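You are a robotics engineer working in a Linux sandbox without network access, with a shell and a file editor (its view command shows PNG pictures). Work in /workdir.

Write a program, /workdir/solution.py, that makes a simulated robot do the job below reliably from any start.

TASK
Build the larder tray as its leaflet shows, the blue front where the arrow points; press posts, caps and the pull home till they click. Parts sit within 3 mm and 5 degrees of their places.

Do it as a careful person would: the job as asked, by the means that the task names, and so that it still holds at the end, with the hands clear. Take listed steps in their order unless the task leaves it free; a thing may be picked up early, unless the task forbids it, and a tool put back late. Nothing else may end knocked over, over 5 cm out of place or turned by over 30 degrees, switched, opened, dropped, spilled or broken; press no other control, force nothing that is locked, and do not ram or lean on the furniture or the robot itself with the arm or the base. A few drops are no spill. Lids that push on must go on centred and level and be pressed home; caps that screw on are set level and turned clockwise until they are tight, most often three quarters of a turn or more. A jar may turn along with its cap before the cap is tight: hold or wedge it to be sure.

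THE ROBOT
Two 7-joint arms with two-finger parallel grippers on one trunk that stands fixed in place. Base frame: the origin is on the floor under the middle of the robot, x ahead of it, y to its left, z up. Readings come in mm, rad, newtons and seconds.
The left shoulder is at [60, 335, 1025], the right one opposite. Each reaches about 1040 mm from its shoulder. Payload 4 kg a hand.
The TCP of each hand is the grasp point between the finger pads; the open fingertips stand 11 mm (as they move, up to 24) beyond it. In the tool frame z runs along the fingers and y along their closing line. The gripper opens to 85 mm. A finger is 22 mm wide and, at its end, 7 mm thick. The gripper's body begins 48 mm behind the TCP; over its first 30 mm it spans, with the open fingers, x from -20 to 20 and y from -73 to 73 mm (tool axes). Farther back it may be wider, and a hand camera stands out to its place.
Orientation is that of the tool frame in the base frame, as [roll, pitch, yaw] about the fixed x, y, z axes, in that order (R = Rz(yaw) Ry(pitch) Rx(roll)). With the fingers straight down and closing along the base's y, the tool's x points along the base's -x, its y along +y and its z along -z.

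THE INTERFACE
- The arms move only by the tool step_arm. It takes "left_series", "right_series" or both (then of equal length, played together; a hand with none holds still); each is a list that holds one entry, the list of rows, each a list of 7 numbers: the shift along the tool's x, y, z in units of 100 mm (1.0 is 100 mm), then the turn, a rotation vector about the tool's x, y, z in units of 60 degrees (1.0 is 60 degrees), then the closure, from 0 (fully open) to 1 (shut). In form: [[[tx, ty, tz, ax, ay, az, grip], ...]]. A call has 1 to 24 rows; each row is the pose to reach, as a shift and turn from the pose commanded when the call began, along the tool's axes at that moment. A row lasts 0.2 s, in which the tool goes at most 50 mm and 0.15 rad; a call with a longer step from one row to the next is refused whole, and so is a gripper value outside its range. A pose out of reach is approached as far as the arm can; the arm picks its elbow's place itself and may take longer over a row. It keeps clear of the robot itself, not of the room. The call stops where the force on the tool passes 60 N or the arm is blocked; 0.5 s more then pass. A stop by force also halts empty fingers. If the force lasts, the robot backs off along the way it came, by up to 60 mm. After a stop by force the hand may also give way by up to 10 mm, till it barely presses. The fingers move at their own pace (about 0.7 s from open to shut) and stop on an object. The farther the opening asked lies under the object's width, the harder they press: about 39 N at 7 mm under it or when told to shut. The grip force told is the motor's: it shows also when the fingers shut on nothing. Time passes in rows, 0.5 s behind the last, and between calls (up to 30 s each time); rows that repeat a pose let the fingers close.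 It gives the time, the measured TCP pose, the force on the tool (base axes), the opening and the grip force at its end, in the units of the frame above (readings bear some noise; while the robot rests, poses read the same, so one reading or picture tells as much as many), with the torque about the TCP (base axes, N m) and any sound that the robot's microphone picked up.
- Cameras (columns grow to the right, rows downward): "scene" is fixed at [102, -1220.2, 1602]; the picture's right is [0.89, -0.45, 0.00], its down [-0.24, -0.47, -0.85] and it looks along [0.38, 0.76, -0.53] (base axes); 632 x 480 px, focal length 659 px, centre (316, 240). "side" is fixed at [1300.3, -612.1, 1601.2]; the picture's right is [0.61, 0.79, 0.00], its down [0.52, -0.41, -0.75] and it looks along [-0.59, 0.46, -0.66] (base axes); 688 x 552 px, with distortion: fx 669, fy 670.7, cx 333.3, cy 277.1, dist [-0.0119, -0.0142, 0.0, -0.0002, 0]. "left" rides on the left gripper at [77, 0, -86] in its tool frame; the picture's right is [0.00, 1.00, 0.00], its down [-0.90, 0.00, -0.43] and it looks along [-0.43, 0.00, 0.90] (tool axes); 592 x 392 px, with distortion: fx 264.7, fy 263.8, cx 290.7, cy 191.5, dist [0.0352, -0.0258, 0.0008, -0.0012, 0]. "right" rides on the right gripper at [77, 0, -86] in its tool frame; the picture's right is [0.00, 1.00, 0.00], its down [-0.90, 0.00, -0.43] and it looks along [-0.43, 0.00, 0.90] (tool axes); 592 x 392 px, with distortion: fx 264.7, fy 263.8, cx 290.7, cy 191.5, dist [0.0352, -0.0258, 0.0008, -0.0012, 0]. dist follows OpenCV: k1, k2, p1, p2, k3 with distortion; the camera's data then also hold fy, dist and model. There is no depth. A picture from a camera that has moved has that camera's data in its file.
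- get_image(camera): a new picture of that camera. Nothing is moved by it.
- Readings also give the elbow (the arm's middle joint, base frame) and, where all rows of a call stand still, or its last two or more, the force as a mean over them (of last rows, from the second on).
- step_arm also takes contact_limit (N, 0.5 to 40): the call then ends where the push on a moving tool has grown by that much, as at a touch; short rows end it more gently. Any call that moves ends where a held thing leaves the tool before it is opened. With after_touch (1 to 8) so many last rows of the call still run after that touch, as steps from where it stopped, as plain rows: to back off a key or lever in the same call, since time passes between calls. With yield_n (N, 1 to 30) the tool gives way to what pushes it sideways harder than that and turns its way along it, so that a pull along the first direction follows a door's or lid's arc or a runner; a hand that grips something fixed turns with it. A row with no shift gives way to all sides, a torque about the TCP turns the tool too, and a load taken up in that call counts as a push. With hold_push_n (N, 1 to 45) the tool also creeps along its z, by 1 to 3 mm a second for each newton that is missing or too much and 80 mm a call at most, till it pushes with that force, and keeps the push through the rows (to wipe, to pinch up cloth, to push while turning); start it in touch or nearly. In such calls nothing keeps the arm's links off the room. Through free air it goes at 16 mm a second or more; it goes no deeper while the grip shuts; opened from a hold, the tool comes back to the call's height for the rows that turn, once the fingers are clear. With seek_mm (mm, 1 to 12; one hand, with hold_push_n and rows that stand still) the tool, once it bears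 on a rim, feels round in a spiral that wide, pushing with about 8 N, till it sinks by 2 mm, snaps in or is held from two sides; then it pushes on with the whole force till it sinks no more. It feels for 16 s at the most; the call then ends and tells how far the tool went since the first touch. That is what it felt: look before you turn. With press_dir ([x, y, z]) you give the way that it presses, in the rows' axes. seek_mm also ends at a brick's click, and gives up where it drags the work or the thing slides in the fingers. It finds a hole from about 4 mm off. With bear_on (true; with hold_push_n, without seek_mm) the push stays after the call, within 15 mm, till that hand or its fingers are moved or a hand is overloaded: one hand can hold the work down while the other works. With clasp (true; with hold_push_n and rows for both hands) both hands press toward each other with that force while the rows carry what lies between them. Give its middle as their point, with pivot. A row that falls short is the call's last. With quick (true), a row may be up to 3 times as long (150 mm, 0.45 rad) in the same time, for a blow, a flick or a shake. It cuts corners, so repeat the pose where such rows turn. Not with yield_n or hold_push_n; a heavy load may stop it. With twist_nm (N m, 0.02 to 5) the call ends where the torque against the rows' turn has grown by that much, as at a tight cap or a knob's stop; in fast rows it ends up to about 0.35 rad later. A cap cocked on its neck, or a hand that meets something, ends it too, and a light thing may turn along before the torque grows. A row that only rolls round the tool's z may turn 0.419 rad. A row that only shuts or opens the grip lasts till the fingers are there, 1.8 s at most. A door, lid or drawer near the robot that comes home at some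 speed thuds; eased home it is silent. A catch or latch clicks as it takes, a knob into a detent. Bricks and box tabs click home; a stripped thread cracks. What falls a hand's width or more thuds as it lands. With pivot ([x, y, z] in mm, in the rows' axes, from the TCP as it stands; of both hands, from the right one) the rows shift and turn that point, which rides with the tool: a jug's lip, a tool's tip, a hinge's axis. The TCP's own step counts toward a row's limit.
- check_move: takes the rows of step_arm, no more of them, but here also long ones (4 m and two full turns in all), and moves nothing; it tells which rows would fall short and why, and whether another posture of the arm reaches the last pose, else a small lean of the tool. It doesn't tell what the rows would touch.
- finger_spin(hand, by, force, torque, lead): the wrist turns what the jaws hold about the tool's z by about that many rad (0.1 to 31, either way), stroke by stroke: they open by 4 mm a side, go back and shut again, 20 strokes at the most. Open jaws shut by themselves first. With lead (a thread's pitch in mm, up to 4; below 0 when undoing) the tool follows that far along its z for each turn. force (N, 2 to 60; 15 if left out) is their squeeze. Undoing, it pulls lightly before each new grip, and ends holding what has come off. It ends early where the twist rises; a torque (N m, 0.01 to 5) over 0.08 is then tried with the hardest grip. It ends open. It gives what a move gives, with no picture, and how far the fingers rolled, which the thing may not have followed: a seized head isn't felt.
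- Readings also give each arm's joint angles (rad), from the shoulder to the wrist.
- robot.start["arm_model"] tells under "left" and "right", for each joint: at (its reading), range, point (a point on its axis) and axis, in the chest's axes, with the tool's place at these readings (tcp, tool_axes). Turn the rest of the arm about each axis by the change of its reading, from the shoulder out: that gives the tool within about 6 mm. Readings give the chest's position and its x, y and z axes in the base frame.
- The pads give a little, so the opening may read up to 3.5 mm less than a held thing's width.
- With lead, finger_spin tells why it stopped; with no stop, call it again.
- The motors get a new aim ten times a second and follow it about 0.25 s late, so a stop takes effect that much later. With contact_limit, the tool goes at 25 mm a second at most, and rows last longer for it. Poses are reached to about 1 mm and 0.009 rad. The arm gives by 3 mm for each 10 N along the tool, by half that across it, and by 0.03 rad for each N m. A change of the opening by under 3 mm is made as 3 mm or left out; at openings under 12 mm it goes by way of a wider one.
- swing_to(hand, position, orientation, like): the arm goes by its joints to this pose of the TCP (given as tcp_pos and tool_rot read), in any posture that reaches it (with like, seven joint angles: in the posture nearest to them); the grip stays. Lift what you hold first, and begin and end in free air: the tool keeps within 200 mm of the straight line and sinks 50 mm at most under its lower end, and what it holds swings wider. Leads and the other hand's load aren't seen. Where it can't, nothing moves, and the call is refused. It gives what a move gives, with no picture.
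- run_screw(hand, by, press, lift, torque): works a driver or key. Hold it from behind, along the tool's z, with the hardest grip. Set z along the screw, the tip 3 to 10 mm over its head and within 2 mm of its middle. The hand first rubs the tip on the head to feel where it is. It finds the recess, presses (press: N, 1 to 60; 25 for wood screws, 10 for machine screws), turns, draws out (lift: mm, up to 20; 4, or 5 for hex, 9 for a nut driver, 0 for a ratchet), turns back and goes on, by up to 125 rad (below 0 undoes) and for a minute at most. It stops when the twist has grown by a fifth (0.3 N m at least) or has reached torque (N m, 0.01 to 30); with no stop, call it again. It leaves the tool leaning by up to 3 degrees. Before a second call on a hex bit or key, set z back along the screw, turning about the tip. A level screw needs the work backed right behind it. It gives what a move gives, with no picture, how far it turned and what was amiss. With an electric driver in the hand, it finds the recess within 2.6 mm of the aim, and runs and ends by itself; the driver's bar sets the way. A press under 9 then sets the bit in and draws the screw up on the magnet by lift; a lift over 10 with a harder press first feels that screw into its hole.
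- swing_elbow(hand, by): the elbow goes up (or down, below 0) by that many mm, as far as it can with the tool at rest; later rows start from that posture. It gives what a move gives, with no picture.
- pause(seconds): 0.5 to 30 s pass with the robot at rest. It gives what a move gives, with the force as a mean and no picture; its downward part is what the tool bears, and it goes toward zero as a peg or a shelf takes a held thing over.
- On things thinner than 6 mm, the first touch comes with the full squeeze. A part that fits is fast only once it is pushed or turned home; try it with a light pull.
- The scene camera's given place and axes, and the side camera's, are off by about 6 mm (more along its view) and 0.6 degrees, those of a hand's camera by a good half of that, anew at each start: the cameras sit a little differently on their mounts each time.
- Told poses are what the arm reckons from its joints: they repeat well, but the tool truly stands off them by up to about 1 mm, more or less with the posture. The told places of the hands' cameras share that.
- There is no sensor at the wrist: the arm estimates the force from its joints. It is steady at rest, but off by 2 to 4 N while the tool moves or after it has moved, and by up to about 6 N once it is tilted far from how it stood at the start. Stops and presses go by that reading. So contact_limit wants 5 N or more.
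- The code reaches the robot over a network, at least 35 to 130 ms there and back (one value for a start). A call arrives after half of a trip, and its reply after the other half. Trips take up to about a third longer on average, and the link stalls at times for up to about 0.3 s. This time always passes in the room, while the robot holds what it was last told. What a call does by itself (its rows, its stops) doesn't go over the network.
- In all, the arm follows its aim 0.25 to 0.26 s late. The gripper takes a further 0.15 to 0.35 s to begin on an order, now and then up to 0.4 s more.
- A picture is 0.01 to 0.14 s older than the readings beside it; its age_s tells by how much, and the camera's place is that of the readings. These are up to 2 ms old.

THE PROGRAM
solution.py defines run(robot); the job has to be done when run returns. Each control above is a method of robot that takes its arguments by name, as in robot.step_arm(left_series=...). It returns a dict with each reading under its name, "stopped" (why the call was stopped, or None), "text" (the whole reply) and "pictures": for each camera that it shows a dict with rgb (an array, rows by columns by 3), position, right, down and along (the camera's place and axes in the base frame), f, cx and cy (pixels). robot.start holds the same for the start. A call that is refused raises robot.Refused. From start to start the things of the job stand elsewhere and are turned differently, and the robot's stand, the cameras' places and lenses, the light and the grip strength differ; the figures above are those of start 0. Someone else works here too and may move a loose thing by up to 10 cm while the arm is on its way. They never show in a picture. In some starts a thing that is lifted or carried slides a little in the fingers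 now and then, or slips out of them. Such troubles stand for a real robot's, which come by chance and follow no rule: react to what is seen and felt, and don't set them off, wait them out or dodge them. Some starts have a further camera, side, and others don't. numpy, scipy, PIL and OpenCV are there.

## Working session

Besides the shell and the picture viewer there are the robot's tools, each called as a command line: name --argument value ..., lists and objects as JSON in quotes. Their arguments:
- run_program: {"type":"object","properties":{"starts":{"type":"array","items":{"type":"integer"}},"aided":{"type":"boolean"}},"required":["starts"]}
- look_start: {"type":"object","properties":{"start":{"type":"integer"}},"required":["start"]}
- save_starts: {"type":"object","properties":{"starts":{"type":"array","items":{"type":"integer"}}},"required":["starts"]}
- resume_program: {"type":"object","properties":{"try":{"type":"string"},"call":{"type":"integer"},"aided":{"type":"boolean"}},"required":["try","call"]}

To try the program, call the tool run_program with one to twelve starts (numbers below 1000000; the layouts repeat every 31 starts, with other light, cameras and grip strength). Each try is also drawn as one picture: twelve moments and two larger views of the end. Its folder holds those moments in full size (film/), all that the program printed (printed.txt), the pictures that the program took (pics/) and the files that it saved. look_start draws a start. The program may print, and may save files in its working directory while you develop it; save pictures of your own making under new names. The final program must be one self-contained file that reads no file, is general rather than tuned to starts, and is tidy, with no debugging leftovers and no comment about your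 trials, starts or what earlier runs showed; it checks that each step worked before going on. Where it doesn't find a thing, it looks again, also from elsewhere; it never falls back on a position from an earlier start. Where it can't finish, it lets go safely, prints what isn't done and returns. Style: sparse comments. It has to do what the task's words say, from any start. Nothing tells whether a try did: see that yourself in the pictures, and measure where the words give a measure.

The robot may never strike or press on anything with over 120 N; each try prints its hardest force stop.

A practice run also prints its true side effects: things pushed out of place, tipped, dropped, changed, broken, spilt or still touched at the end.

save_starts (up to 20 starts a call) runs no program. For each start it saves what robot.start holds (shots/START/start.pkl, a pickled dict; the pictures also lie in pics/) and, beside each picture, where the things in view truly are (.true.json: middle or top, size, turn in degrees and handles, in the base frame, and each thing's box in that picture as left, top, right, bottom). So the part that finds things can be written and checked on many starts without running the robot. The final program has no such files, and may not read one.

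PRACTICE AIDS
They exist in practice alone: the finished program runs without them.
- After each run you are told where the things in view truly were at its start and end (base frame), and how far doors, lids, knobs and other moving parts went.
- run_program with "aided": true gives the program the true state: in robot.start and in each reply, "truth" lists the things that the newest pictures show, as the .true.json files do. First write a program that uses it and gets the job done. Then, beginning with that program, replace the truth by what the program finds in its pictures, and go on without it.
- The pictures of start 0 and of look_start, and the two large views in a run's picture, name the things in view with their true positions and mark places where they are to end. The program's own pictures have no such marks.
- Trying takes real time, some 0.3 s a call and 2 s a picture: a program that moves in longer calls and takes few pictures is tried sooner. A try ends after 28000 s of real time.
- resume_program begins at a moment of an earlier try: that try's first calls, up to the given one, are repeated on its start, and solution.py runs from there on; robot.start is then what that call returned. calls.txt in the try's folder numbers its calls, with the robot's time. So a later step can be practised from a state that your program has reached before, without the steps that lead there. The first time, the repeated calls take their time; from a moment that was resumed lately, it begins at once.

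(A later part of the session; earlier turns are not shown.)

```bash
cd /workdir; cat w/src/b_vis.py
```

```text
# ---------------------------------------------------------------- vision

CAMERA = at(77, 0, -85) @ turn(Y, -25.5) @ turn(Z, 90)
VIEW_SPREAD = spread(0.4, 0.4, 0.4, 0.06, 0.06, 0.06)
EYE_SPREAD = np.r_[spread(4, 4, 4, 0.6, 0.6, 0.6), 0.006, 0.7, 0.7]
EDGE_NOISE = 0.7


class View:
    """A hand camera's picture. The arm's eye corrects its mount and lens, error this one pose."""

    def __init__(self, arm, picture, hands):
        self.arm, self.lens, self.hands = arm, picture, hands
        self.image = np.asarray(picture['rgb'], np.float32)
        self.told = at(*picture['position'])
        axes = np.array([picture['right'], picture['down'], picture['along']], float).T
        self.told[:3, :3] = Rotation.from_matrix(axes).as_matrix()
        self.error = np.zeros(6)

    def imagined(self, tool, hands):
        other = copy.copy(self)
        other.told, other.hands = tool @ CAMERA, hands
        return other

    @property
    def pose(self):
        return self.told @ rigid(self.error) @ rigid(self.arm.eye[:6])

    def project(self, points):
        local = apply(inv(self.pose), points)
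        depth = np.maximum(local[..., 2], 0.6 * np.hypot(local[..., 0], local[..., 1]) + 1e-3)
        x, y = local[..., 0] / depth, local[..., 1] / depth
        k1, k2, p1, p2, k3 = self.lens.get('dist', np.zeros(5))
        r2 = x * x + y * y
        radial = 1 + r2 * (k1 + r2 * (k2 + r2 * k3))
        u = (x * radial + 2 * p1 * x * y + p2 * (r2 + 2 * x * x)) * self.lens['f']
        v = (y * radial + 2 * p2 * x * y + p1 * (r2 + 2 * y * y)) * self.lens.get('fy', self.lens['f'])
        return np.stack([u, v], -1) * (1 + self.arm.eye[6]) + self.arm.eye[7:] + [self.lens['cx'], self.lens['cy']]

    def inside(self, points):
        pixels = self.project(points)
        return ((pixels > 4) & (pixels < np.array(self.image.shape[1::-1]) - 5)).all(-1)

    def sees(self, points, solids):
        eye = self.pose[:3, 3]
        return self.inside(points) & ~hidden(eye, points, self.hands, 2) & ~hidden(eye, points, solids, 0.7)

    def sample(self, pixels, image=None, smooth=cv2.INTER_LINEAR):
        grid = pixels.reshape(len(pixels), -1, 2).astype(np.float32)
        values = cv2.remap(self.image if image is None else image, grid, None, smooth)
        return values.reshape(pixels.shape[:-1] + (-1,))

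    def colour(self, points):
        return self.sample(self.project(points))

    def normals(self, points, directions):
        tangent = self.project(points + 0.1 * directions) - self.project(points)
        return np.stack([tangent[..., 1], -tangent[..., 0]], -1) / (norm(tangent, axis=-1, keepdims=True) + 1e-9)

    def pulls(self, points, normals):
        """Pixels that each edge moves along its normal for a millimetre along x, y and z."""
        pixels = self.project(points)
        return np.stack([((self.project(points + 0.01 * e) - pixels) * normals).sum(1) * 100 for e in np.eye(3)], 1)

    def visible(self, thing, solids):
        """The thing's edge points that this picture shows, and their directions, in its own frame."""
        points, directions = thing.kind.edges
        world = apply(thing.pose, points)
        shown = self.sees(world, solids) & ~hidden(self.pose[:3, 3], world, thing.solids, -0.02)
        rays = apply(inv(thing.pose), self.pose[:3, 3]) - points
        shown &= abs((rays * directions).sum(1)) < 0.985 * norm(rays, axis=1)
        return points[shown], directions[shown]

    def find_edges(self, points, normals, radius, signed):
        """Distance along each normal to the likeliest edge, in pixels, and that edge's contrast."""
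        span = np.arange(-radius - 1, radius + 1.01, 0.25)
        tangents = normals[:, ::-1] * [-1, 1]
        grid = (self.project(points)[:, None, None] + span[:, None, None] * normals[:, None, None]
                + np.array([-1, 0, 1])[:, None] * tangents[:, None, None])
        profile = self.sample(grid, smooth=cv2.INTER_CUBIC).mean(2)
        change = profile[:, 4:] - profile[:, :-4]
        slope = np.maximum(change.mean(2), 0) if signed else norm(change, axis=2) / math.sqrt(3)
        before, here, after, span = slope[:, :-2], slope[:, 1:-1], slope[:, 2:], span[3:-3]
        score = np.where((here >= before) & (here > after), np.sqrt(here) * np.exp(-(span / radius) ** 2), 0)
        best = np.arange(len(points)), score.argmax(1)
        bend = np.minimum(before[best] - 2 * here[best] + after[best], -1e-6)
        found = score[best] > 0
        return (span[best[1]] + 0.125 * (before[best] - after[best]) / bend) * found, here[best] * found


def wrench(points, pulls, frame):
    local = pulls @ frame[:3, :3]
    return np.c_[local, np.cross(apply(inv(frame), points), local)]


def adjust(views, groups, solids, radii, calibrate=False):
    """Fits the edges of things in the views and returns the share of each thing's edges that match.

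    A group is (things that move as one, a frame, their spread in it); solids(thing) may hide a thing.
    """
    arms = list(dict.fromkeys(view.arm for view in views)) if calibrate else []
    blocks = ([([view], view.error, VIEW_SPREAD) for view in views] + [([arm], arm.eye, EYE_SPREAD) for arm in arms]
              + [(things, np.zeros(6), np.maximum(sigma, 1e-6)) for things, _, sigma in groups])
    ends = np.cumsum([len(value) for _, value, _ in blocks])
    slot = {owner: slice(end - len(value), end) for (owners, value, _), end in zip(blocks, ends) for owner in owners}
    state, sigma = (np.concatenate([block[k] for block in blocks]) for k in (1, 2))
    frames = {thing: frame for things, frame, _ in groups for thing in things}
    first = {thing: thing.pose for thing in frames}
    for k, radius in enumerate(np.repeat(radii, 2)):
        if k % 6 == 0:
            shown = {(view, thing): view.visible(thing, solids(thing)) for view in views for thing in frames}
        normal, right = np.diag(sigma ** -2), -state / sigma ** 2
        matches = {thing: [] for thing in frames}
        for (view, thing), (points, directions) in shown.items():
            if not len(points):
                continue
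            points = apply(thing.pose, points)
            normals = view.normals(points, directions @ thing.pose[:3, :3].T)
            offsets, contrast = view.find_edges(points, normals, radius, thing.kind.bright)
            pulls = view.pulls(points, normals)
            rows = np.zeros((len(points), len(state)))
            rows[:, slot[view]] = -wrench(points, pulls, view.pose)
            rows[:, slot[thing]] = wrench(points, pulls, frames[thing])
            if calibrate:
                zoom = ((view.project(points) - [view.lens['cx'], view.lens['cy']]) * normals).sum(1)
                rows[:, slot[view.arm]] = np.c_[rows[:, slot[view]], zoom, normals]
            weight = contrast ** 2 / (contrast ** 2 + 36) / (1 + (offsets / (radius / 4)) ** 2) / EDGE_NOISE ** 2
            normal += rows.T @ (rows * weight[:, None])
            right += rows.T @ (offsets * weight)
            matches[thing] += list((abs(offsets) < 0.7) & (contrast > 3))
        state = state + np.linalg.solve(normal, right)
        for view in views:
            view.error = state[slot[view]]
        for arm in arms:
            arm.eye = state[slot[arm]]
        for thing, frame in frames.items():
            thing.pose = about(frame, rigid(state[slot[thing]])) @ first[thing]
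    return {thing: sum(hits) / (len(hits) + 5) for thing, hits in matches.items()}


def doubt(views, thing, solids):
    """How far off the thing's corners may be after a fit in these views."""
    normal = np.diag(spread(5, 5, 5, 5, 5, 5) ** -2)
    for view in views:
        points, directions = view.visible(thing, solids)
        points = apply(thing.pose, points)
        rows = wrench(points, view.pulls(points, view.normals(points, directions @ thing.pose[:3, :3].T)), thing.pose)
        normal += rows.T @ rows / EDGE_NOISE ** 2
    rows = wrench(np.repeat(thing.kind.corners, 3, 0), np.tile(np.eye(3), (8, 1)), np.eye(4))
    return math.sqrt(np.trace(rows @ inv(normal) @ rows.T) / 8)


def search(views, thing, solids, frame, sigma, rounds=6):
    """Moves the thing, within its spread, to where its edges lie best on those of the pictures."""
    rng = np.random.default_rng(0)
    evidence = []
    for view in views:
        points, directions = view.visible(thing, solids)
        if len(points):
            keep = rng.permutation(len(points))[:220]
            points = apply(thing.pose, points[keep])
            normals = view.normals(points, directions[keep] @ thing.pose[:3, :3].T)
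            soft = cv2.GaussianBlur(view.image, None, 0.6)
            slopes = [cv2.Sobel(soft, cv2.CV_32F, dx, 1 - dx, scale=0.125) for dx in (1, 0)]
            evidence.append((view, points, normals.astype(np.float32), slopes))
    best = np.zeros(6)
    for k in range(rounds):
        tries = best + rng.normal(size=(600, 6)) * (rng.random((600, 6)) < (0.8, 0.4)[k % 2]) * (1.2, 0.8, 0.3)[k % 3]
        tries[0] = best
        motions = about(frame, rigid(tries * sigma))
        score = -0.4 * (tries ** 2).sum(1)
        for view, points, normals, slopes in evidence:
            pixels = view.project(points @ motions[:, :3, :3].transpose(0, 2, 1) + motions[:, None, :3, 3])
            slope = sum(view.sample(pixels, slopes[c]) * normals[:, c, None] for c in (0, 1))
            slope = np.maximum(slope.mean(2), 0) if thing.kind.bright else norm(slope, axis=2) / math.sqrt(3)
            score += (slope / (slope + 8)).sum(1)
        best = tries[score.argmax()]
    thing.pose = about(frame, rigid(best * sigma)) @ thing.pose


def plan_view(view, frame, xs, ys):
    """The picture as seen from straight above the frame's xy plane (rows along x), and its points."""
    points = apply(frame, np.stack([*np.meshgrid(xs, ys, indexing='ij'), np.zeros((len(xs), len(ys)))], -1))
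    return view.colour(points), points


def blueness(rgb):
    return (rgb[..., 2] - rgb[..., 0]) / (rgb[..., 2] + rgb[..., 0] + 10)


def guess_base(view):
    """Rough pose of the white plate, from its outline and its arrow."""
    best, span = (-1, None), np.arange(-220, 221, 4.0)
    x, y = np.meshgrid(span, span, indexing='ij')
    for height in (738, 768, 798):
        image, points = plan_view(view, at(z=height), np.arange(280, 1150, 4.0), np.arange(-800, 800, 4.0))
        white = image.min(2)
        for yaw in range(-90, 90, 5):
            c, s = math.cos(yaw * DEG), math.sin(yaw * DEG)
            outside = np.maximum(abs(c * x + s * y) - 105, abs(c * y - s * x) - 165)
            inner, rim = (outside < 0) & (outside > -40), (outside > 0) & (outside < 25)
            score = cv2.filter2D(white, -1, (inner / inner.sum() - rim / rim.sum()).astype(np.float32))
            peak = np.unravel_index(score.argmax(), score.shape)
            if score[peak] > best[0]:
                best = score[peak], at(*points[peak]) @ turn(Z, yaw)
    arrow = [(x, y, 0) for x in range(-65, -24, 4) for y in range(75, 136, 4)]
    return max((best[1], best[1] @ turn(Z, 180)), key=lambda pose: blueness(view.colour(apply(pose, arrow))).std())
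```

```bash
cd /workdir; cat w/src/c_arm.py
```

```text
# ---------------------------------------------------------------- the arms

UPPER_ARM, FOREARM, HAND, REACH = 420.8, 314.4, 309.5, 728
PARK_JOINTS = [0, 0.12, 0, 1.92, 0, 0.66, 0]


def tip(opening):
    """How far the fingertips stand beyond the TCP."""
    return math.sqrt(57.5 ** 2 - (opening / 2 - 5.7) ** 2) - 33


@functools.lru_cache(None)
def hand_solids(opening):
    """The hand's boxes in the tool frame; the last one holds the camera."""
    h, t = opening / 2, tip(opening)
    swing = math.acos((h - 5.7) / 57.5) - 56.8 * DEG
    solids = []
    for s in SIGNS:
        knuckle, joint = (0, s * (30.6 + 31.7 * math.cos(swing)), 31.7 * math.sin(swing) - 83.5), (0, s * (h + 25.5), t - 49)
        solids += [boxes((-11, 11, s * h, s * (h + 8), t - 38, t)),
                   beam((0, s * (h + 7), t - 4), joint, 9, 6), beam(joint, knuckle, 14, 7),
                   beam((0, s * (h + 7.5), t - 38), (0, s * 13, -78), 20, 7), beam(knuckle, (0, s * 30, -84), 8, 9)]
    return np.concatenate(solids + [boxes(
        (-20, 20, -43, 43, -100, -48), (-39, 39, -27, 27, -200, -85), (-27, 27, -39, 39, -200, -85),
        (-46, 46, -46, 46, -350, -200), (30, 76, -47, 47, -168, -138), (35, 103, -14, 14, -118, -79))])


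def aimed(target, distance, orientation):
    """Tool pose that shows the target a little above the picture's middle, clear of the fingers."""
    return at(*(target - apply(orientation @ CAMERA, [0, -0.1 * distance, distance]))) @ orientation


class Arm:
    def __init__(self, robot, name):
        self.robot, self.name = robot, name
        self.side = 1 if name == 'left' else -1
        joints = robot.start['arm_model'][name]['point']
        self.shoulder = np.add(robot.start['chest position'], [joints[0][0], joints[0][1], joints[1][2]])
        self.park = at(self.shoulder[0] + 440, self.shoulder[1] + 90 * self.side, self.shoulder[2] + 20) @ lean(25)
        self.eye = np.zeros(9)
        self.closure = 0.0
        self.load = self.hold = None
        self.snapped = False
        self.read(robot.start)
        self.aim = self.pose

    def read(self, reply):
        self.pose = at(*reply[f'{self.name}_tcp_pos'])
        self.pose[:3, :3] = Rotation.from_euler('xyz', reply[f'{self.name}_tool_rot']).as_matrix()
        self.force = np.array(reply[f'{self.name}_ft_force'])
        self.opening = float(np.clip(reply[f'{self.name}_opening'], 0, 85))
        self.joints = np.array(reply[f'{self.name}_joint angles'])
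        self.elbow = np.array(reply[f'{self.name}_elbow'])
        if self.load:
            self.load.pose = self.pose @ self.hold

    def hand(self, tool=None, opening=None):
        return (self.pose if tool is None else tool) @ hand_solids(round(self.opening if opening is None else opening))

    def links(self, tool=None):
        """Boxes of the upper arm and forearm, as they stand or as they would for a tool pose."""
        elbow = self.elbow if tool is None else self.elbow_for(tool)
        wrist = apply(self.pose if tool is None else tool, [0, 0, -HAND])
        return np.concatenate([beam(self.shoulder, elbow, 55, 55), beam(elbow, wrist, 50, 50)])

    def stretch(self, tool):
        return tool[:3, 3] - HAND * tool[:3, 2] - self.shoulder

    def elbow_for(self, tool):
        line = self.stretch(tool)
        length = min(norm(line), REACH)
        line /= norm(line)
        up = np.array([0, 0, 1]) - line[Z] * line
        out = (UPPER_ARM ** 2 - FOREARM ** 2 + length ** 2) / (2 * length)
        return self.shoulder + out * line + math.sqrt(max(0, UPPER_ARM ** 2 - out ** 2)) * up / norm(up)

    def reaches(self, tool):
        return 290 < norm(self.stretch(tool)) <= REACH

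    def strain(self, tool):
        """How far the wrist must bend upward, bend in all, and twist, in degrees."""
        line = self.stretch(tool)
        fore = (self.shoulder + line - self.elbow_for(tool)) / FOREARM
        hinge = np.array([-line[Y], line[X], 0]) / math.hypot(line[X], line[Y])
        local = np.array([np.cross(fore, hinge), -hinge, fore]) @ tool[:3, :3]
        return (math.asin(np.clip(local[0, 2], -1, 1)) / DEG, math.acos(np.clip(local[2, 2], -1, 1)) / DEG,
                abs(math.atan2(local[1, 0] - local[0, 1], local[0, 0] + local[1, 1])) / DEG)

    def easy(self, tool):
        if not self.reaches(tool):
            return False
        upward, bend, twist = self.strain(tool)
        return upward < 25 and bend < 108 and twist < 125

    def drawn_in(self, tool):
        """The pose, shifted level towards the shoulder as far as needed to be in reach."""
        line = self.stretch(tool)
        excess = max(0, 1 - math.sqrt(max(0, REACH ** 2 - line[Z] ** 2)) / math.hypot(line[X], line[Y]))
        return at(*-excess * line[:2]) @ tool

    def move(self, *poses, speed=40, rest=1, touching=False, **options):
        """Goes through the poses in straight lines. Returns True if a contact limit ended the move."""
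        rows = [row for a, b in zip((self.aim, *poses), poses) for row in steps(a, b, speed, 8.2)]
        rows += rows[-1:] * rest
        for first in range(0, len(rows), 24):
            chunk = rows[first:first + 24]
            series = [[*map(float, between(self.aim, row) / spread(100, 100, 100, 60, 60, 60)), self.closure] for row in chunk]
            reply = self.robot.step_arm(**{f'{self.name}_series': [series]}, **options)
            self.read(reply)
            self.snapped |= any(word in reply['text'].partition('heard:')[2] for word in ('snap', 'click'))
            short = 'out of reach' in reply['text'] and apart(self.pose, chunk[-1])[0] > 1.5
            self.aim = self.pose if reply['stopped'] or short else chunk[-1]
            if self.load and self.opening < self.load.kind.thick - 4.5:
                name, self.load = self.load.name, None
                raise Setback(f'{name} slipped out of the fingers')
            if reply['stopped'] and 'contact_limit' in options:
                return True
            if reply['stopped'] or short:
                raise Setback(f'the {self.name} arm was stopped ({reply["stopped"] or "out of reach"})')
        if rest and not touching:
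            # The robot's own aim is not told: follow it through the readings, averaging out joint friction.
            distance, angle = apart(self.aim, self.pose)
            self.aim = self.aim @ rigid(between(self.aim, self.pose) * (1 if distance > 1.5 or angle > 0.5 else 0.4))
        return False

    def jaws(self, opening):
        self.closure = float(np.clip(1 - opening / 85, 0, 1))
        self.move(self.aim, rest=0)
        if abs(self.opening - opening) > 3:
            self.move(self.aim, rest=2, touching=True)

    def swing_home(self):
        orientation = Rotation.from_matrix(self.park[:3, :3]).as_euler('xyz')
        self.read(self.robot.swing_to(hand=self.name, position=self.park[:3, 3].tolist(),
                                      orientation=orientation.tolist(), like=PARK_JOINTS))
        self.aim = self.pose
```

```bash
cd /workdir; cat w/src/d_job.py
```

```text
# ---------------------------------------------------------------- grips

HOVER = 14    # over the first gate, where a held part is measured
MATCH = 0.35  # share of matching edges from which a fit is believed


@functools.lru_cache(None)
def grip_pose(kind, pitch, depth):
    """Tool pose in the part's frame with the pads centred on it, and the middle of their contact."""
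    length = tip(kind.thick)
    tool = at(0, kind.middle, kind.top - depth + 11 * math.sin(pitch * DEG)) @ lean(pitch) @ at(z=-length)
    pad = apply(tool, [(x, 0, length - z) for x in np.linspace(-11, 11, 12) for z in np.linspace(0, 37, 25)])
    patch = pad[(pad[:, Z] < kind.top) & (pad[:, Z] > kind.low[Z])].mean(0)
    return at(-patch[X]) @ tool, at(0, kind.middle, patch[Z])


def grips(kind):
    """Yields (cost, tool pose in the part's frame, middle of the contact)."""
    sides = (0, 180) if len(kind.turns) < 4 else kind.turns
    for pitch, depth, offset, side in itertools.product(range(10, 60, 5), kind.depths, kind.offsets, sides):
        tool, patch = grip_pose(kind, pitch, depth)
        move = about(patch, turn(Z, side) @ at(offset))
        yield 0.3 * abs(pitch - 20) + 0.3 * abs(offset) + kind.depths[0] - depth, move @ tool, move @ patch


def over_seat(arm, kind, seat, hold, height):
    """Tool pose that holds the part at a height over its seat, and the roll that this needs.

    At the arm's full stretch a long part is rolled a little about the line on which it enters.
    """
    mouth = np.clip(kind.gates[-1] - height, 0, kind.top - 6)
    for roll in np.arange(0, 10.1 if kind in (PANE, RAIL) else 0.1, 0.25):
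        for sign in SIGNS:
            tool = seat @ at(z=height) @ about(at(z=mouth), turn(X, sign * roll)) @ inv(hold)
            if arm.reaches(tool):
                return tool, roll
    return None, None


# ---------------------------------------------------------------- the job

class Job:
    def __init__(self, robot):
        self.robot = robot
        self.arms = [Arm(robot, 'left'), Arm(robot, 'right')]
        self.base = Thing('base', BASE)
        self.fixtures = Thing('fixtures', FIXTURES)
        self.parts = [Thing(name, kind, seat=seat) for name, kind, _, seat in LEAFLET]
        self.last_view = {}

    def other(self, arm):
        return self.arms[arm is self.arms[0]]

    def solids(self, *without):
        things = [self.base, self.fixtures, *self.parts]
        return np.concatenate([boxes((0, 1, 0, 1, 0, 1))] + [t.solids for t in things if t.pose is not None and t not in without])

    # -------- moving

    def route(self, arm, goal):
        """Poses that lead to the goal clear of everything: straight, or up, across and down."""
        other = self.other(arm)
        world, rival = self.solids(arm.load), np.concatenate([other.hand(), other.links()])

        def room(tool):
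            body = arm.hand(tool)
            if arm.load:
                body = np.concatenate([body, tool @ arm.hold @ arm.load.kind.solids])
            return min(gap(body, world), gap(np.concatenate([body, arm.links(tool)]), rival) - 8)

        def leg(a, b, needed):
            poses = [arm.drawn_in(pose) for pose in steps(a, b, 13, 2.7)]
            return poses[2::3] + poses[-1:] if all(room(pose) > needed for pose in poses[::-1]) else None

        start = arm.aim
        tight = [min(12, room(pose) - 1) for pose in (start, goal)]
        low = min(start[2, 3], goal[2, 3])
        for height in low + np.arange(0, 360, 20):
            a, b = (at(z=max(0, height - pose[2, 3])) @ pose for pose in (start, goal))
            across = room(arm.drawn_in(a)) > 12 and leg(a, b, 12)
            legs = across and [leg(start, a, tight[0]), across, leg(b, goal, tight[1])]
            if legs and all(legs):
                return legs[0][:len(legs[0]) * (height > start[2, 3])] + across + legs[2][:len(legs[2]) * (height > goal[2, 3])]
        return None

    def travel(self, arm, goal):
        if max(apart(arm.aim, goal)) < 1:
            return
        poses = self.route(arm, goal)
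        if not poses and not self.other(arm).load and apart(self.other(arm).aim, self.other(arm).park)[0] > 20:
            self.park(self.other(arm))
            poses = self.route(arm, goal)
        if not poses:
            raise Setback(f'no free way for the {arm.name} arm')
        arm.move(*poses, speed=48)

    def park(self, arm):
        self.travel(arm, arm.park)
        if abs(arm.joints - PARK_JOINTS)[[2, 4, 6]].max() > 0.9:
            arm.swing_home()

    # -------- looking

    def hands(self, arm):
        return np.concatenate([arm.hand()[:-1], self.other(arm).hand(), self.other(arm).links()])

    def look(self, arm):
        picture = self.robot.get_image(camera=arm.name)['pictures'][arm.name]
        self.last_view[arm] = View(arm, picture, self.hands(arm))
        return self.last_view[arm]

    def find_base(self):
        for arm in self.arms:
            arm.jaws(85)
            arm.swing_home()
        for arm, x, inward in [(arm, x, inward) for x, inward in ((90, 300), (20, 100)) for arm in self.arms]:
            self.travel(arm, at(x, -arm.side * inward, 30) @ arm.park)
            views = [self.look(arm)]
            self.base.pose = guess_base(views[0])
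            search(views, self.base, self.solids(self.base), self.base.pose, spread(5, 5, 12, 0, 0, 2))
            group = [self.base], self.base.pose, spread(9, 9, 20, 0, 0, 3)
            if adjust(views, [group], self.solids, (5, 3, 2))[self.base] > 0.6:
                return views
            self.base.pose = None
            self.park(arm)
        raise Setback('the base plate was not found')

    def calibrate(self):
        """Finds the base plate and, from several views of it, how each camera sits on its hand."""
        views = self.find_base()
        self.lay_out()
        middle = self.base.pose[:3, 3]
        for arm in self.arms:
            spun = [at(*middle + [-75, 40 * arm.side, 165]) @ lean(8) @ turn(Z, spin) for spin in (-60, 60)]
            for tool in [aimed(middle, 280, lean(25)), *spun, aimed(middle, 270, lean(55))]:
                self.travel(arm, tool)
                views.append(self.look(arm))
            self.park(arm)
        group = [self.base], self.base.pose, spread(9, 9, 9, 0, 0, 1)
        if adjust(views, [group], self.solids, (12, 9, 7, 5, 3, 2, 1.5), calibrate=True)[self.base] < 0.7:
            raise Setback('the cameras could not be calibrated')
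        self.lay_out()

    def lay_out(self):
        self.fixtures.pose = self.base.pose
        for part, (_, _, home, _) in zip(self.parts, LEAFLET):
            part.pose = None if home is None else self.base.pose @ home

    def tray(self):
        """The base and the posts that are fast in it, as a group to fit."""
        posts = [part for part in self.parts if part.done and part.kind is POST]
        return [self.base, *posts], self.base.pose, spread(0.8, 0.8, 0, 0, 0, 0.2)

    def fit(self, views, part, frame, sigma, more=()):
        """Fits a part near its expected pose, together with the tray; tells whether it was there."""
        adjust(views, [self.tray()], self.solids, (4, 2))
        expected = part.pose
        for widen in (1, 3):
            part.pose = expected
            search(views, part, self.solids(part), frame, sigma * widen, 6 * widen)
            shares = adjust(views, [self.tray(), ([part], frame, sigma * widen), *more], self.solids, (2.5, 2, 1.5))
            if shares[part] > MATCH:
                return True
        part.pose = expected
        return False

    def measure(self, arm):
        """Finds how the held part sits in the fingers."""
        part = arm.load
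        views = [self.look(each) for each in self.arms]
        if not self.fit(views, part, arm.pose @ at(z=12), spread(2.5, 0.6, 2.5, 0.5, 2, 0.4)):
            raise Setback(f'{part.name} was not seen in the fingers')
        arm.hold = inv(arm.pose) @ part.pose

    def watch(self, arm, part, tools):
        """Sends the other hand to where its camera best shows the part that arm holds at these poses."""
        helper, world = self.other(arm), self.solids(part)
        ghosts = [Thing(part.name, part.kind, tool @ arm.hold) for tool in tools]
        busy = [np.concatenate([arm.hand(tool), arm.links(tool)]) for tool in tools]
        own = [self.last_view[arm].imagined(tool, arm.hand(tool)[:-1]) for tool in tools]
        taken = np.concatenate([*busy, *(ghost.solids for ghost in ghosts), arm.hand(at(z=60) @ tools[0]), arm.links()])
        target, options = np.mean([ghost.centre for ghost in ghosts], 0), []
        for bearing, pitch, distance in itertools.product(range(-30, 106, 15), (48, 60, 72), (210, 260, 330)):
            tool = aimed(target, distance, lean(pitch, -helper.side * bearing))
            hand = helper.hand(tool, 85)
            if helper.easy(tool) and gap(hand, world) > 15 and gap(np.concatenate([hand, helper.links(tool)]), taken) > 30:
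                views = [self.last_view[helper].imagined(tool, np.concatenate([hand[:-1], b])) for b in busy]
                options.append((sum(doubt(pair, ghost, world) for *pair, ghost in zip(own, views, ghosts)), tool))
        if helper.opening < 80:
            helper.jaws(85)
        for _, tool in sorted(options, key=lambda option: option[0])[:6]:
            if self.route(helper, tool):
                return self.travel(helper, tool)

    # -------- handling

    def seats(self, part):
        return [self.base.pose @ part.seat @ turn(Z, angle) for angle in part.kind.turns]

    def plan(self, part):
        """Chooses the arm, its grip, the opening and the part's turn in its seat."""
        kind, world, options = part.kind, self.solids(part), []
        for (cost, grip, patch), arm in itertools.product(grips(kind), self.arms):
            for roll in (0, 8, -8, 14, -14) if kind is not POST else (0,):
                tool = part.pose @ about(patch, turn(X, roll)) @ grip
                if not (arm.reaches(tool) and arm.reaches(at(z=60) @ tool)):
                    continue
                for turned, seat in enumerate(self.seats(part)):
                    swing = abs(heading(inv(part.pose) @ seat))
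                    if swing < 140 and norm(arm.stretch(seat @ grip)) < REACH + 30:
                        options.append((cost + 1.5 * abs(roll) + 0.05 * swing, arm, grip, tool, roll, turned))
        best = None
        for cost, arm, grip, tool, roll, turned in sorted(options, key=lambda option: option[0]):
            if best and cost >= best[0]:
                break
            ends = [over_seat(arm, kind, self.seats(part)[turned], inv(grip), h) for h in (0, kind.gates[0] + HOVER + 10)]
            if any(pose is None or not arm.easy(pose) for pose, _ in ends) or not arm.easy(tool):
                continue
            opening = kind.thick + 11 + 0.3 * abs(roll)
            room = min(gap(arm.hand(tool, opening), world), gap(arm.hand(tool, kind.thick), world),
                       gap(arm.hand(ends[0][0], kind.thick + 10), world))
            cost += 2 * sum(tilt for _, tilt in ends) + 2 * max(0, 6 - room) + 0.3 * max(0, 10 + arm.strain(tool)[0])
            if room > 1.5 and (not best or cost < best[0]):
                best = cost, arm, grip, tool, opening, turned
        if not best:
            raise Setback(f'{part.name} cannot be gripped')
        return best[1:]

    def pick(self, part):
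        """Looks at the part from just above, grips it and lifts it. Returns the arm and the turn of its seat."""
        for _ in range(3):
            arm, grip, tool, opening, turned = self.plan(part)
            self.travel(arm, at(z=60) @ tool)
            arm.jaws(opening)
            relative, before = inv(part.pose) @ tool, part.pose
            if not self.fit([self.look(arm)], part, part.pose, spread(2.5, 1.5, 0.5, 1.5, 0.4, 0.7)):
                raise Setback(f'{part.name} was not found')
            if max(apart(before, part.pose)) < 5:
                break
        tool = part.pose @ relative
        arm.move(at(z=35) @ tool, tool, speed=20)
        arm.jaws(0)
        if abs(arm.opening + 0.5 - part.kind.thick) > 3.5:
            raise Setback(f'{part.name} was missed')
        arm.load, arm.hold = part, inv(grip)
        arm.move(at(z=28) @ arm.aim, speed=10)
        return arm, turned

    def height(self, part, turned):
        """How far the higher end of the part stands over its seat."""
        ends = [(x, 0, 0) for x in (part.kind.low[X], part.kind.high[X])]
        return apply(inv(self.seats(part)[turned]) @ part.pose, ends)[:, Z].max()

    def insert(self, arm, part, turned):
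        kind = part.kind

        def tool(height, x=0.0, y=0.0, skew=0.0):
            seat = self.seats(part)[turned] @ at(x, y) @ turn(Z, skew / max(kind.high[X], 40) / DEG)
            pose, _ = over_seat(arm, kind, seat, arm.hold, height)
            return arm.drawn_in(seat @ at(z=height) @ inv(arm.hold)) if pose is None else pose

        hover = kind.gates[0] + HOVER
        self.travel(arm, tool(hover))
        self.watch(arm, part, [tool(hover), tool(kind.gates[-1] - 4)])
        for _ in range(3):
            self.measure(arm)
            distance, angle = apart(arm.aim, tool(hover))
            arm.move(tool(hover), speed=10)
            if distance < 2.5 and angle < 1:
                break
        for gate in kind.gates:
            for attempt in range(8):
                if attempt:
                    arm.move(at(z=7) @ arm.aim, speed=4, rest=0)
                arm.move(tool(gate + 2), speed=8, rest=2)
                arm.move(tool(gate - 5), speed=1.5, touching=True)
                self.measure(arm)
                if self.height(part, turned) < gate - 1.8:
                    break
                if attempt:
                    sizes = np.linspace(0.5, 1.5 + 0.4 * attempt, 22)
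                    arm.move(*[tool(gate - 4.5, s * math.cos(k + attempt), s * math.sin(k + attempt), s * math.sin(0.45 * k))
                               for k, s in enumerate(sizes)], tool(gate - 4.5), touching=True)
                    self.measure(arm)
                    if self.height(part, turned) < gate - 1.8:
                        break
            else:
                raise Setback(f'{part.name} does not go in')
        arm.move(*[tool(h) for h in np.linspace(gate - 5, -1, 2 + int(gate / 6))], touching=True)

    def let_go(self, arm):
        opening, arm.load = arm.load.kind.thick + 10, None
        arm.jaws(opening)
        arm.move(arm.drawn_in(at(z=50) @ arm.aim), speed=15)

    def check(self, part, turned):
        """Looks whether the part sits in its seat."""
        part.pose = self.seats(part)[turned]
        if not self.fit([self.look(arm) for arm in self.arms], part, part.pose, spread(1, 1, 2, 1.5, 1, 0.5)):
            raise Setback(f'{part.name} is not in its place')
        distance, angle = apart(self.seats(part)[turned], part.pose)
        if distance > 2.2 or angle > 4 or self.height(part, turned) > 2:
            raise Setback(f'{part.name} does not sit right')

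    def press(self, arm, part):
        """Presses on the part with shut fingertips till it clicks."""
        point, world = apply(part.pose, [0, 0, part.kind.button]), self.solids(part)
        tools = [at(*point) @ lean(pitch, heading(self.base.pose) + yaw) @ at(11, 0, -tip(0))
                 for pitch in range(15, 55, 5) for yaw in (0, -45 * arm.side, -90 * arm.side)]
        tool = min((t for t in tools if arm.easy(at(z=25) @ t) and arm.reaches(t) and gap(arm.hand(t, 0), world) > 1.5),
                   key=lambda t: apart(arm.aim, t)[1], default=None)
        if tool is None:
            raise Setback(f'{part.name} cannot be pressed')
        self.travel(arm, at(z=25) @ tool)
        arm.jaws(0)
        arm.move(at(z=2) @ tool, speed=8)
        drift, idle = np.zeros(2), arm.force[Z]
        for depth in range(6, 44, 3):
            arm.move(at(*-drift, -depth) @ tool, speed=3, rest=0, touching=True)
            if arm.snapped or arm.force[Z] - idle > 48:
                break
            drift += 0.7 * (arm.pose - tool)[:2, 3]
        arm.move(at(z=1) @ tool, at(z=40) @ tool, speed=10)
        if not arm.snapped:
            raise Setback(f'{part.name} did not click')

    def mount(self, part):
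        arm, turned = self.pick(part)
        arm.snapped = False
        self.insert(arm, part, turned)
        self.let_go(arm)
        self.check(part, turned)
        if part.kind.button and not arm.snapped:
            self.press(arm, part)
        if part.kind.button:
            part.pose = self.seats(part)[turned]
        part.done = True
        self.park(self.other(arm))
```

```bash
cd /workdir; cat w/src/z_dev.py; cat w/t4.py
```

```text
# ======================= dev harness =======================
import pickle, os, time, json, traceback
np.set_printoptions(precision=2, suppress=True, linewidth=200)
CFG = json.load(open('/workdir/w/cfg.json'))
class Spy:
    def __init__(s, robot):
        s.r, s.start, s.Refused, s.n, s.truth, s.t = robot, robot.start, robot.Refused, 0, robot.start.get('truth'), robot.start['t']
        s.log = open('moves.txt', 'w')
    def __getattr__(s, name):
        f = getattr(s.r, name)
        def call(**kw):
            r = f(**kw); s.n += 1; s.truth = r.get('truth', s.truth); s.t = r.get('t', s.t)
            ex = ' | '.join(l for l in r['text'].split('\n') if not l.startswith(('left_', 'right_', 'chest', 't:')) and 'joints allow' not in l and l.strip()) if name != 'get_image' else ''
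            for h in ('left', 'right'):
                if h + '_series' in kw or kw.get('hand') == h:
                    print(s.n, s.t, name, h[0], len(kw.get(h + '_series', [[]])[0]), 'p', r[h + '_tcp_pos'], 'f', r[h + '_ft_force'], 'w', r[h + '_opening'], r[h + '_finger_force'], 'q', np.array(r[h + '_joint angles']), ex[:300], file=s.log, flush=True)
            if ex and 'stops so far' not in ex[:14]: print(f'   [{s.n}] {ex[:200]}')
            return r
        return call
def true_of(part):
    if not SPY.truth or part.pose is None: return ''
    c = part.centre; t = min(SPY.truth, key=lambda t: norm(c - t['centre']))
    return f"true{np.array(t['centre']) - c} yaw {t['yaw']} tilt {t.get('tilt')}" if norm(c - t['centre']) < 25 else ''
NPIC = [0]
_adjust = adjust
LAST = {}
def adjust(*a, **k):
    r = _adjust(*a, **k); LAST.update(r); return r
def dump(job, views, things, tag):
    ims = []
    for v in views:
        im = cv2.resize(v.image.astype(np.uint8), None, fx=2, fy=2, interpolation=cv2.INTER_CUBIC)
        for th in things:
            if th.pose is None: continue
            P, _ = v.visible(th, job.solids(th))
            if len(P):
                for u in v.project(apply(th.pose, P)): cv2.circle(im, (int(round(u[0] * 2 + .5)), int(round(u[1] * 2 + .5))), 1, (255, 0, 0) if th is things[0] else (0, 255, 0), -1)
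        ims.append(im)
    cv2.imwrite(f'v{SPY.n:04d}_{tag}.jpg'.replace(' ', ''), np.hstack(ims)[..., ::-1], [cv2.IMWRITE_JPEG_QUALITY, 85])
def snapshot(job):
    return {'things': [(t.pose, t.seat, t.done) for t in [job.base, job.fixtures, *job.parts]],
            'arms': [(a.eye, a.aim, a.closure, job.parts.index(a.load) if a.load else None, a.hold) for a in job.arms]}
def restore(job, S):
    for t, v in zip([job.base, job.fixtures, *job.parts], S['things']): t.pose, t.seat, t.done = v
    for a, v in zip(job.arms, S['arms']):
        a.eye, a.aim, a.closure, k, a.hold = v; a.load = None if k is None else job.parts[k]
_look = Job.look
def look(self, arm):
    v = _look(self, arm)
    pickle.dump({'pic': v.lens, 'arm': arm.name, 'hands': v.hands, 'tool': arm.pose, 'state': snapshot(self), 'truth': SPY.truth}, open(f'p{SPY.n:04d}.pkl', 'wb'))
    return v
Job.look = look
_fit = Job.fit
def fit(self, views, part, *a, **k):
    before = part.pose; ok = _fit(self, views, part, *a, **k)
    seat = min(self.seats(part), key=lambda s: apart(s, part.pose)[1]); U = spread(1, 1, 1, 1, 1, 1)
    e = between(seat, part.pose) / U
    print(f'  fit[{SPY.n}] t={SPY.t:.0f} {part.name} q={LAST.get(part, 0):.2f}/{LAST.get(self.base, 0):.2f} moved{between(before, part.pose) / U}', f'seat{e}' if norm(e[:2]) < 30 else '', true_of(part))
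    dump(self, views, [part, *self.tray()[0]], part.name)
    return ok
Job.fit = fit
_plan = Job.plan
def plan(self, part, *a):
    t = time.time(); r = _plan(self, part, *a); arm, grip, tool = r[:3]
    print(f'  plan {part.name}: {arm.name} pitch {math.acos(-grip[2, 2]) / DEG:.0f} head {heading(tool):.0f} tcp {grip[:3, 3]} roll {apart(part.pose @ grip, tool)[1]:.0f} strain {np.array(arm.strain(tool))} {r[3:]} ({time.time() - t:.1f}s)')
    return r
Job.plan = plan
def keep(job, tag):
    pickle.dump(snapshot(job), open(f's{SPY.n:04d}.pkl', 'wb')); print(f'== {tag} call {SPY.n} t={SPY.t} real={time.time() - T0:.0f}', flush=True)
def run(robot):
    global SPY, T0
    T0 = time.time(); SPY = Spy(robot); job = Job(SPY)
    if robot.start['t'] > 0:
        restore(job, pickle.load(open(CFG['state'], 'rb'))); SPY.n = int(CFG['state'][-8:-4])
        P = pickle.load(open('/workdir/shots/0/start.pkl', 'rb'))['pictures']
        for a in job.arms: job.last_view[a] = View(a, P[a.name], None)
    else:
        job.calibrate(); print(job.base.pose[:3, 3], heading(job.base.pose), [a.eye[:3] for a in job.arms])
    for part in job.parts:
        if part.done or part.name in CFG.get('skip', []): continue
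        keep(job, part.name)
        if part.name == CFG.get('stop'): return
        try: job.mount(part)
        except Setback as e:
            print('SETBACK', e, 'call', SPY.n); keep(job, 'fail'); return
import sys,time,pickle,glob
exec(''.join(open(f).read() for f in sorted(glob.glob('src/[a-y]_*.py'))))
np.set_printoptions(precision=1,suppress=True,linewidth=200)
class Rb: start=pickle.load(open('../shots/0/start.pkl','rb'))
for yc in map(int,sys.argv[1:]):
    job=Job(Rb); job.base.pose=at(715,yc,768); job.lay_out(); print('yc',yc)
    for p in job.parts:
        if p.pose is None: p.pose=job.base.pose@at(-155,-280,-16)@turn(Z,20)
        t=time.time()
        try:
            arm,grip,tool,op,turned=job.plan(p)
            ends=[over_seat(arm,p.kind,job.seats(p)[turned],inv(grip),h) for h in (0,p.kind.gates[0]+HOVER)]
            W=job.solids(p)
            print(f'{p.name:16s} {arm.name:5s} pitch {math.acos(-grip[2,2])/DEG:.0f} head {heading(tool):.0f}->{heading(ends[0][0]):.0f} tcp {grip[:3,3]} roll {apart(p.pose@grip,tool)[1]:.0f} / {ends[0][1]} {ends[1][1]} strain {np.array(arm.strain(tool))} {np.array(arm.strain(ends[0][0]))} room {gap(arm.hand(tool,op),W):.1f} {gap(arm.hand(ends[0][0],p.kind.thick+10),W):.1f} {time.time()-t:.1f}s')
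        except Setback as e: print(e)
        p.pose=job.seats(p)[0]; p.done=True
```

```bash
cd /workdir; cat w/show.py; cat w/geo.py | head -60
```

```text
import sys,pickle,numpy as np,cv2
from PIL import Image
d=sys.argv[1]; sc=float(sys.argv[2]); ims=[]
for t in sys.argv[3:]:
    a=np.array(pickle.load(open(f'{d}/{t}.pkl','rb'))['pic']['rgb'])
    a=cv2.resize(a,None,fx=sc,fy=sc,interpolation=cv2.INTER_CUBIC); cv2.putText(a,t,(5,25),0,0.8,(255,255,0),2); ims.append(a)
n=max(1,int(1900//ims[0].shape[1]))
n=min(n,len(ims))
while len(ims)%n: ims.append(ims[0]*0)
Image.fromarray(np.vstack([np.hstack(ims[i:i+n]) for i in range(0,len(ims),n)])).save('/workdir/w/m.png')
import pickle,numpy as np,cv2
from PIL import Image
def load(f): return pickle.load(open(f,'rb'))
def proj(pic,P):
    P=np.asarray(P,float); d=P-np.array(pic['position'])
    x=d@np.array(pic['right']); y=d@np.array(pic['down']); z=d@np.array(pic['along'])
    x=x/z; y=y/z
    if 'dist' in pic:
        k1,k2,p1,p2,k3=pic['dist']; r2=x*x+y*y; k=1+k1*r2+k2*r2*r2+k3*r2**3
        x,y=x*k+2*p1*x*y+p2*(r2+2*x*x), y*k+p1*(r2+2*y*y)+2*p2*x*y
    return np.stack([x*pic['f']+pic['cx'],y*pic.get('fy',pic['f'])+pic['cy']],-1)
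def ortho(pic,o,a,b,ra,rb,s,grid=10,gain=1.0):
    # plane o + a*u + b*v ; image x along u, image y along -v
    u=np.arange(ra[0],ra[1],1/s); v=np.arange(rb[1],rb[0],-1/s)
    P=np.array(o,float)+u[None,:,None]*np.array(a)+v[:,None,None]*np.array(b)
    uv=proj(pic,P).astype(np.float32)
    im=cv2.remap(np.array(pic['rgb']),uv[...,0],uv[...,1],cv2.INTER_CUBIC)
    im=np.clip(255*(im/255.)**(1/gain),0,255).astype(np.uint8)
    if grid:
        for g in np.arange(np.ceil(ra[0]/grid)*grid,ra[1],grid):
            x=int(round((g-ra[0])*s)); 
            im[::6,min(x,im.shape[1]-1)]=(255,0,0); cv2.putText(im,'%g'%g,(x+2,12),0,0.4,(255,255,0),1)
        for g in np.arange(np.ceil(rb[0]/grid)*grid,rb[1],grid):
            y=int(round((rb[1]-g)*s)); im[min(y,im.shape[0]-1),::6]=(255,0,0); cv2.putText(im,'%g'%g,(2,y-2),0,0.4,(255,255,0),1)
    return im
def save(im,f='/workdir/w/a.png'): Image.fromarray(im).save(f)
def tile(ims,n):
    h=max(i.shape[0] for i in ims); w=max(i.shape[1] for i in ims)
    ims=[np.pad(i,((0,h-i.shape[0]+2),(0,w-i.shape[1]+2),(0,0))) for i in ims]
    while len(ims)%n: ims.append(ims[0]*0)
    return np.vstack([np.hstack(ims[i:i+n]) for i in range(0,len(ims),n)])
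```

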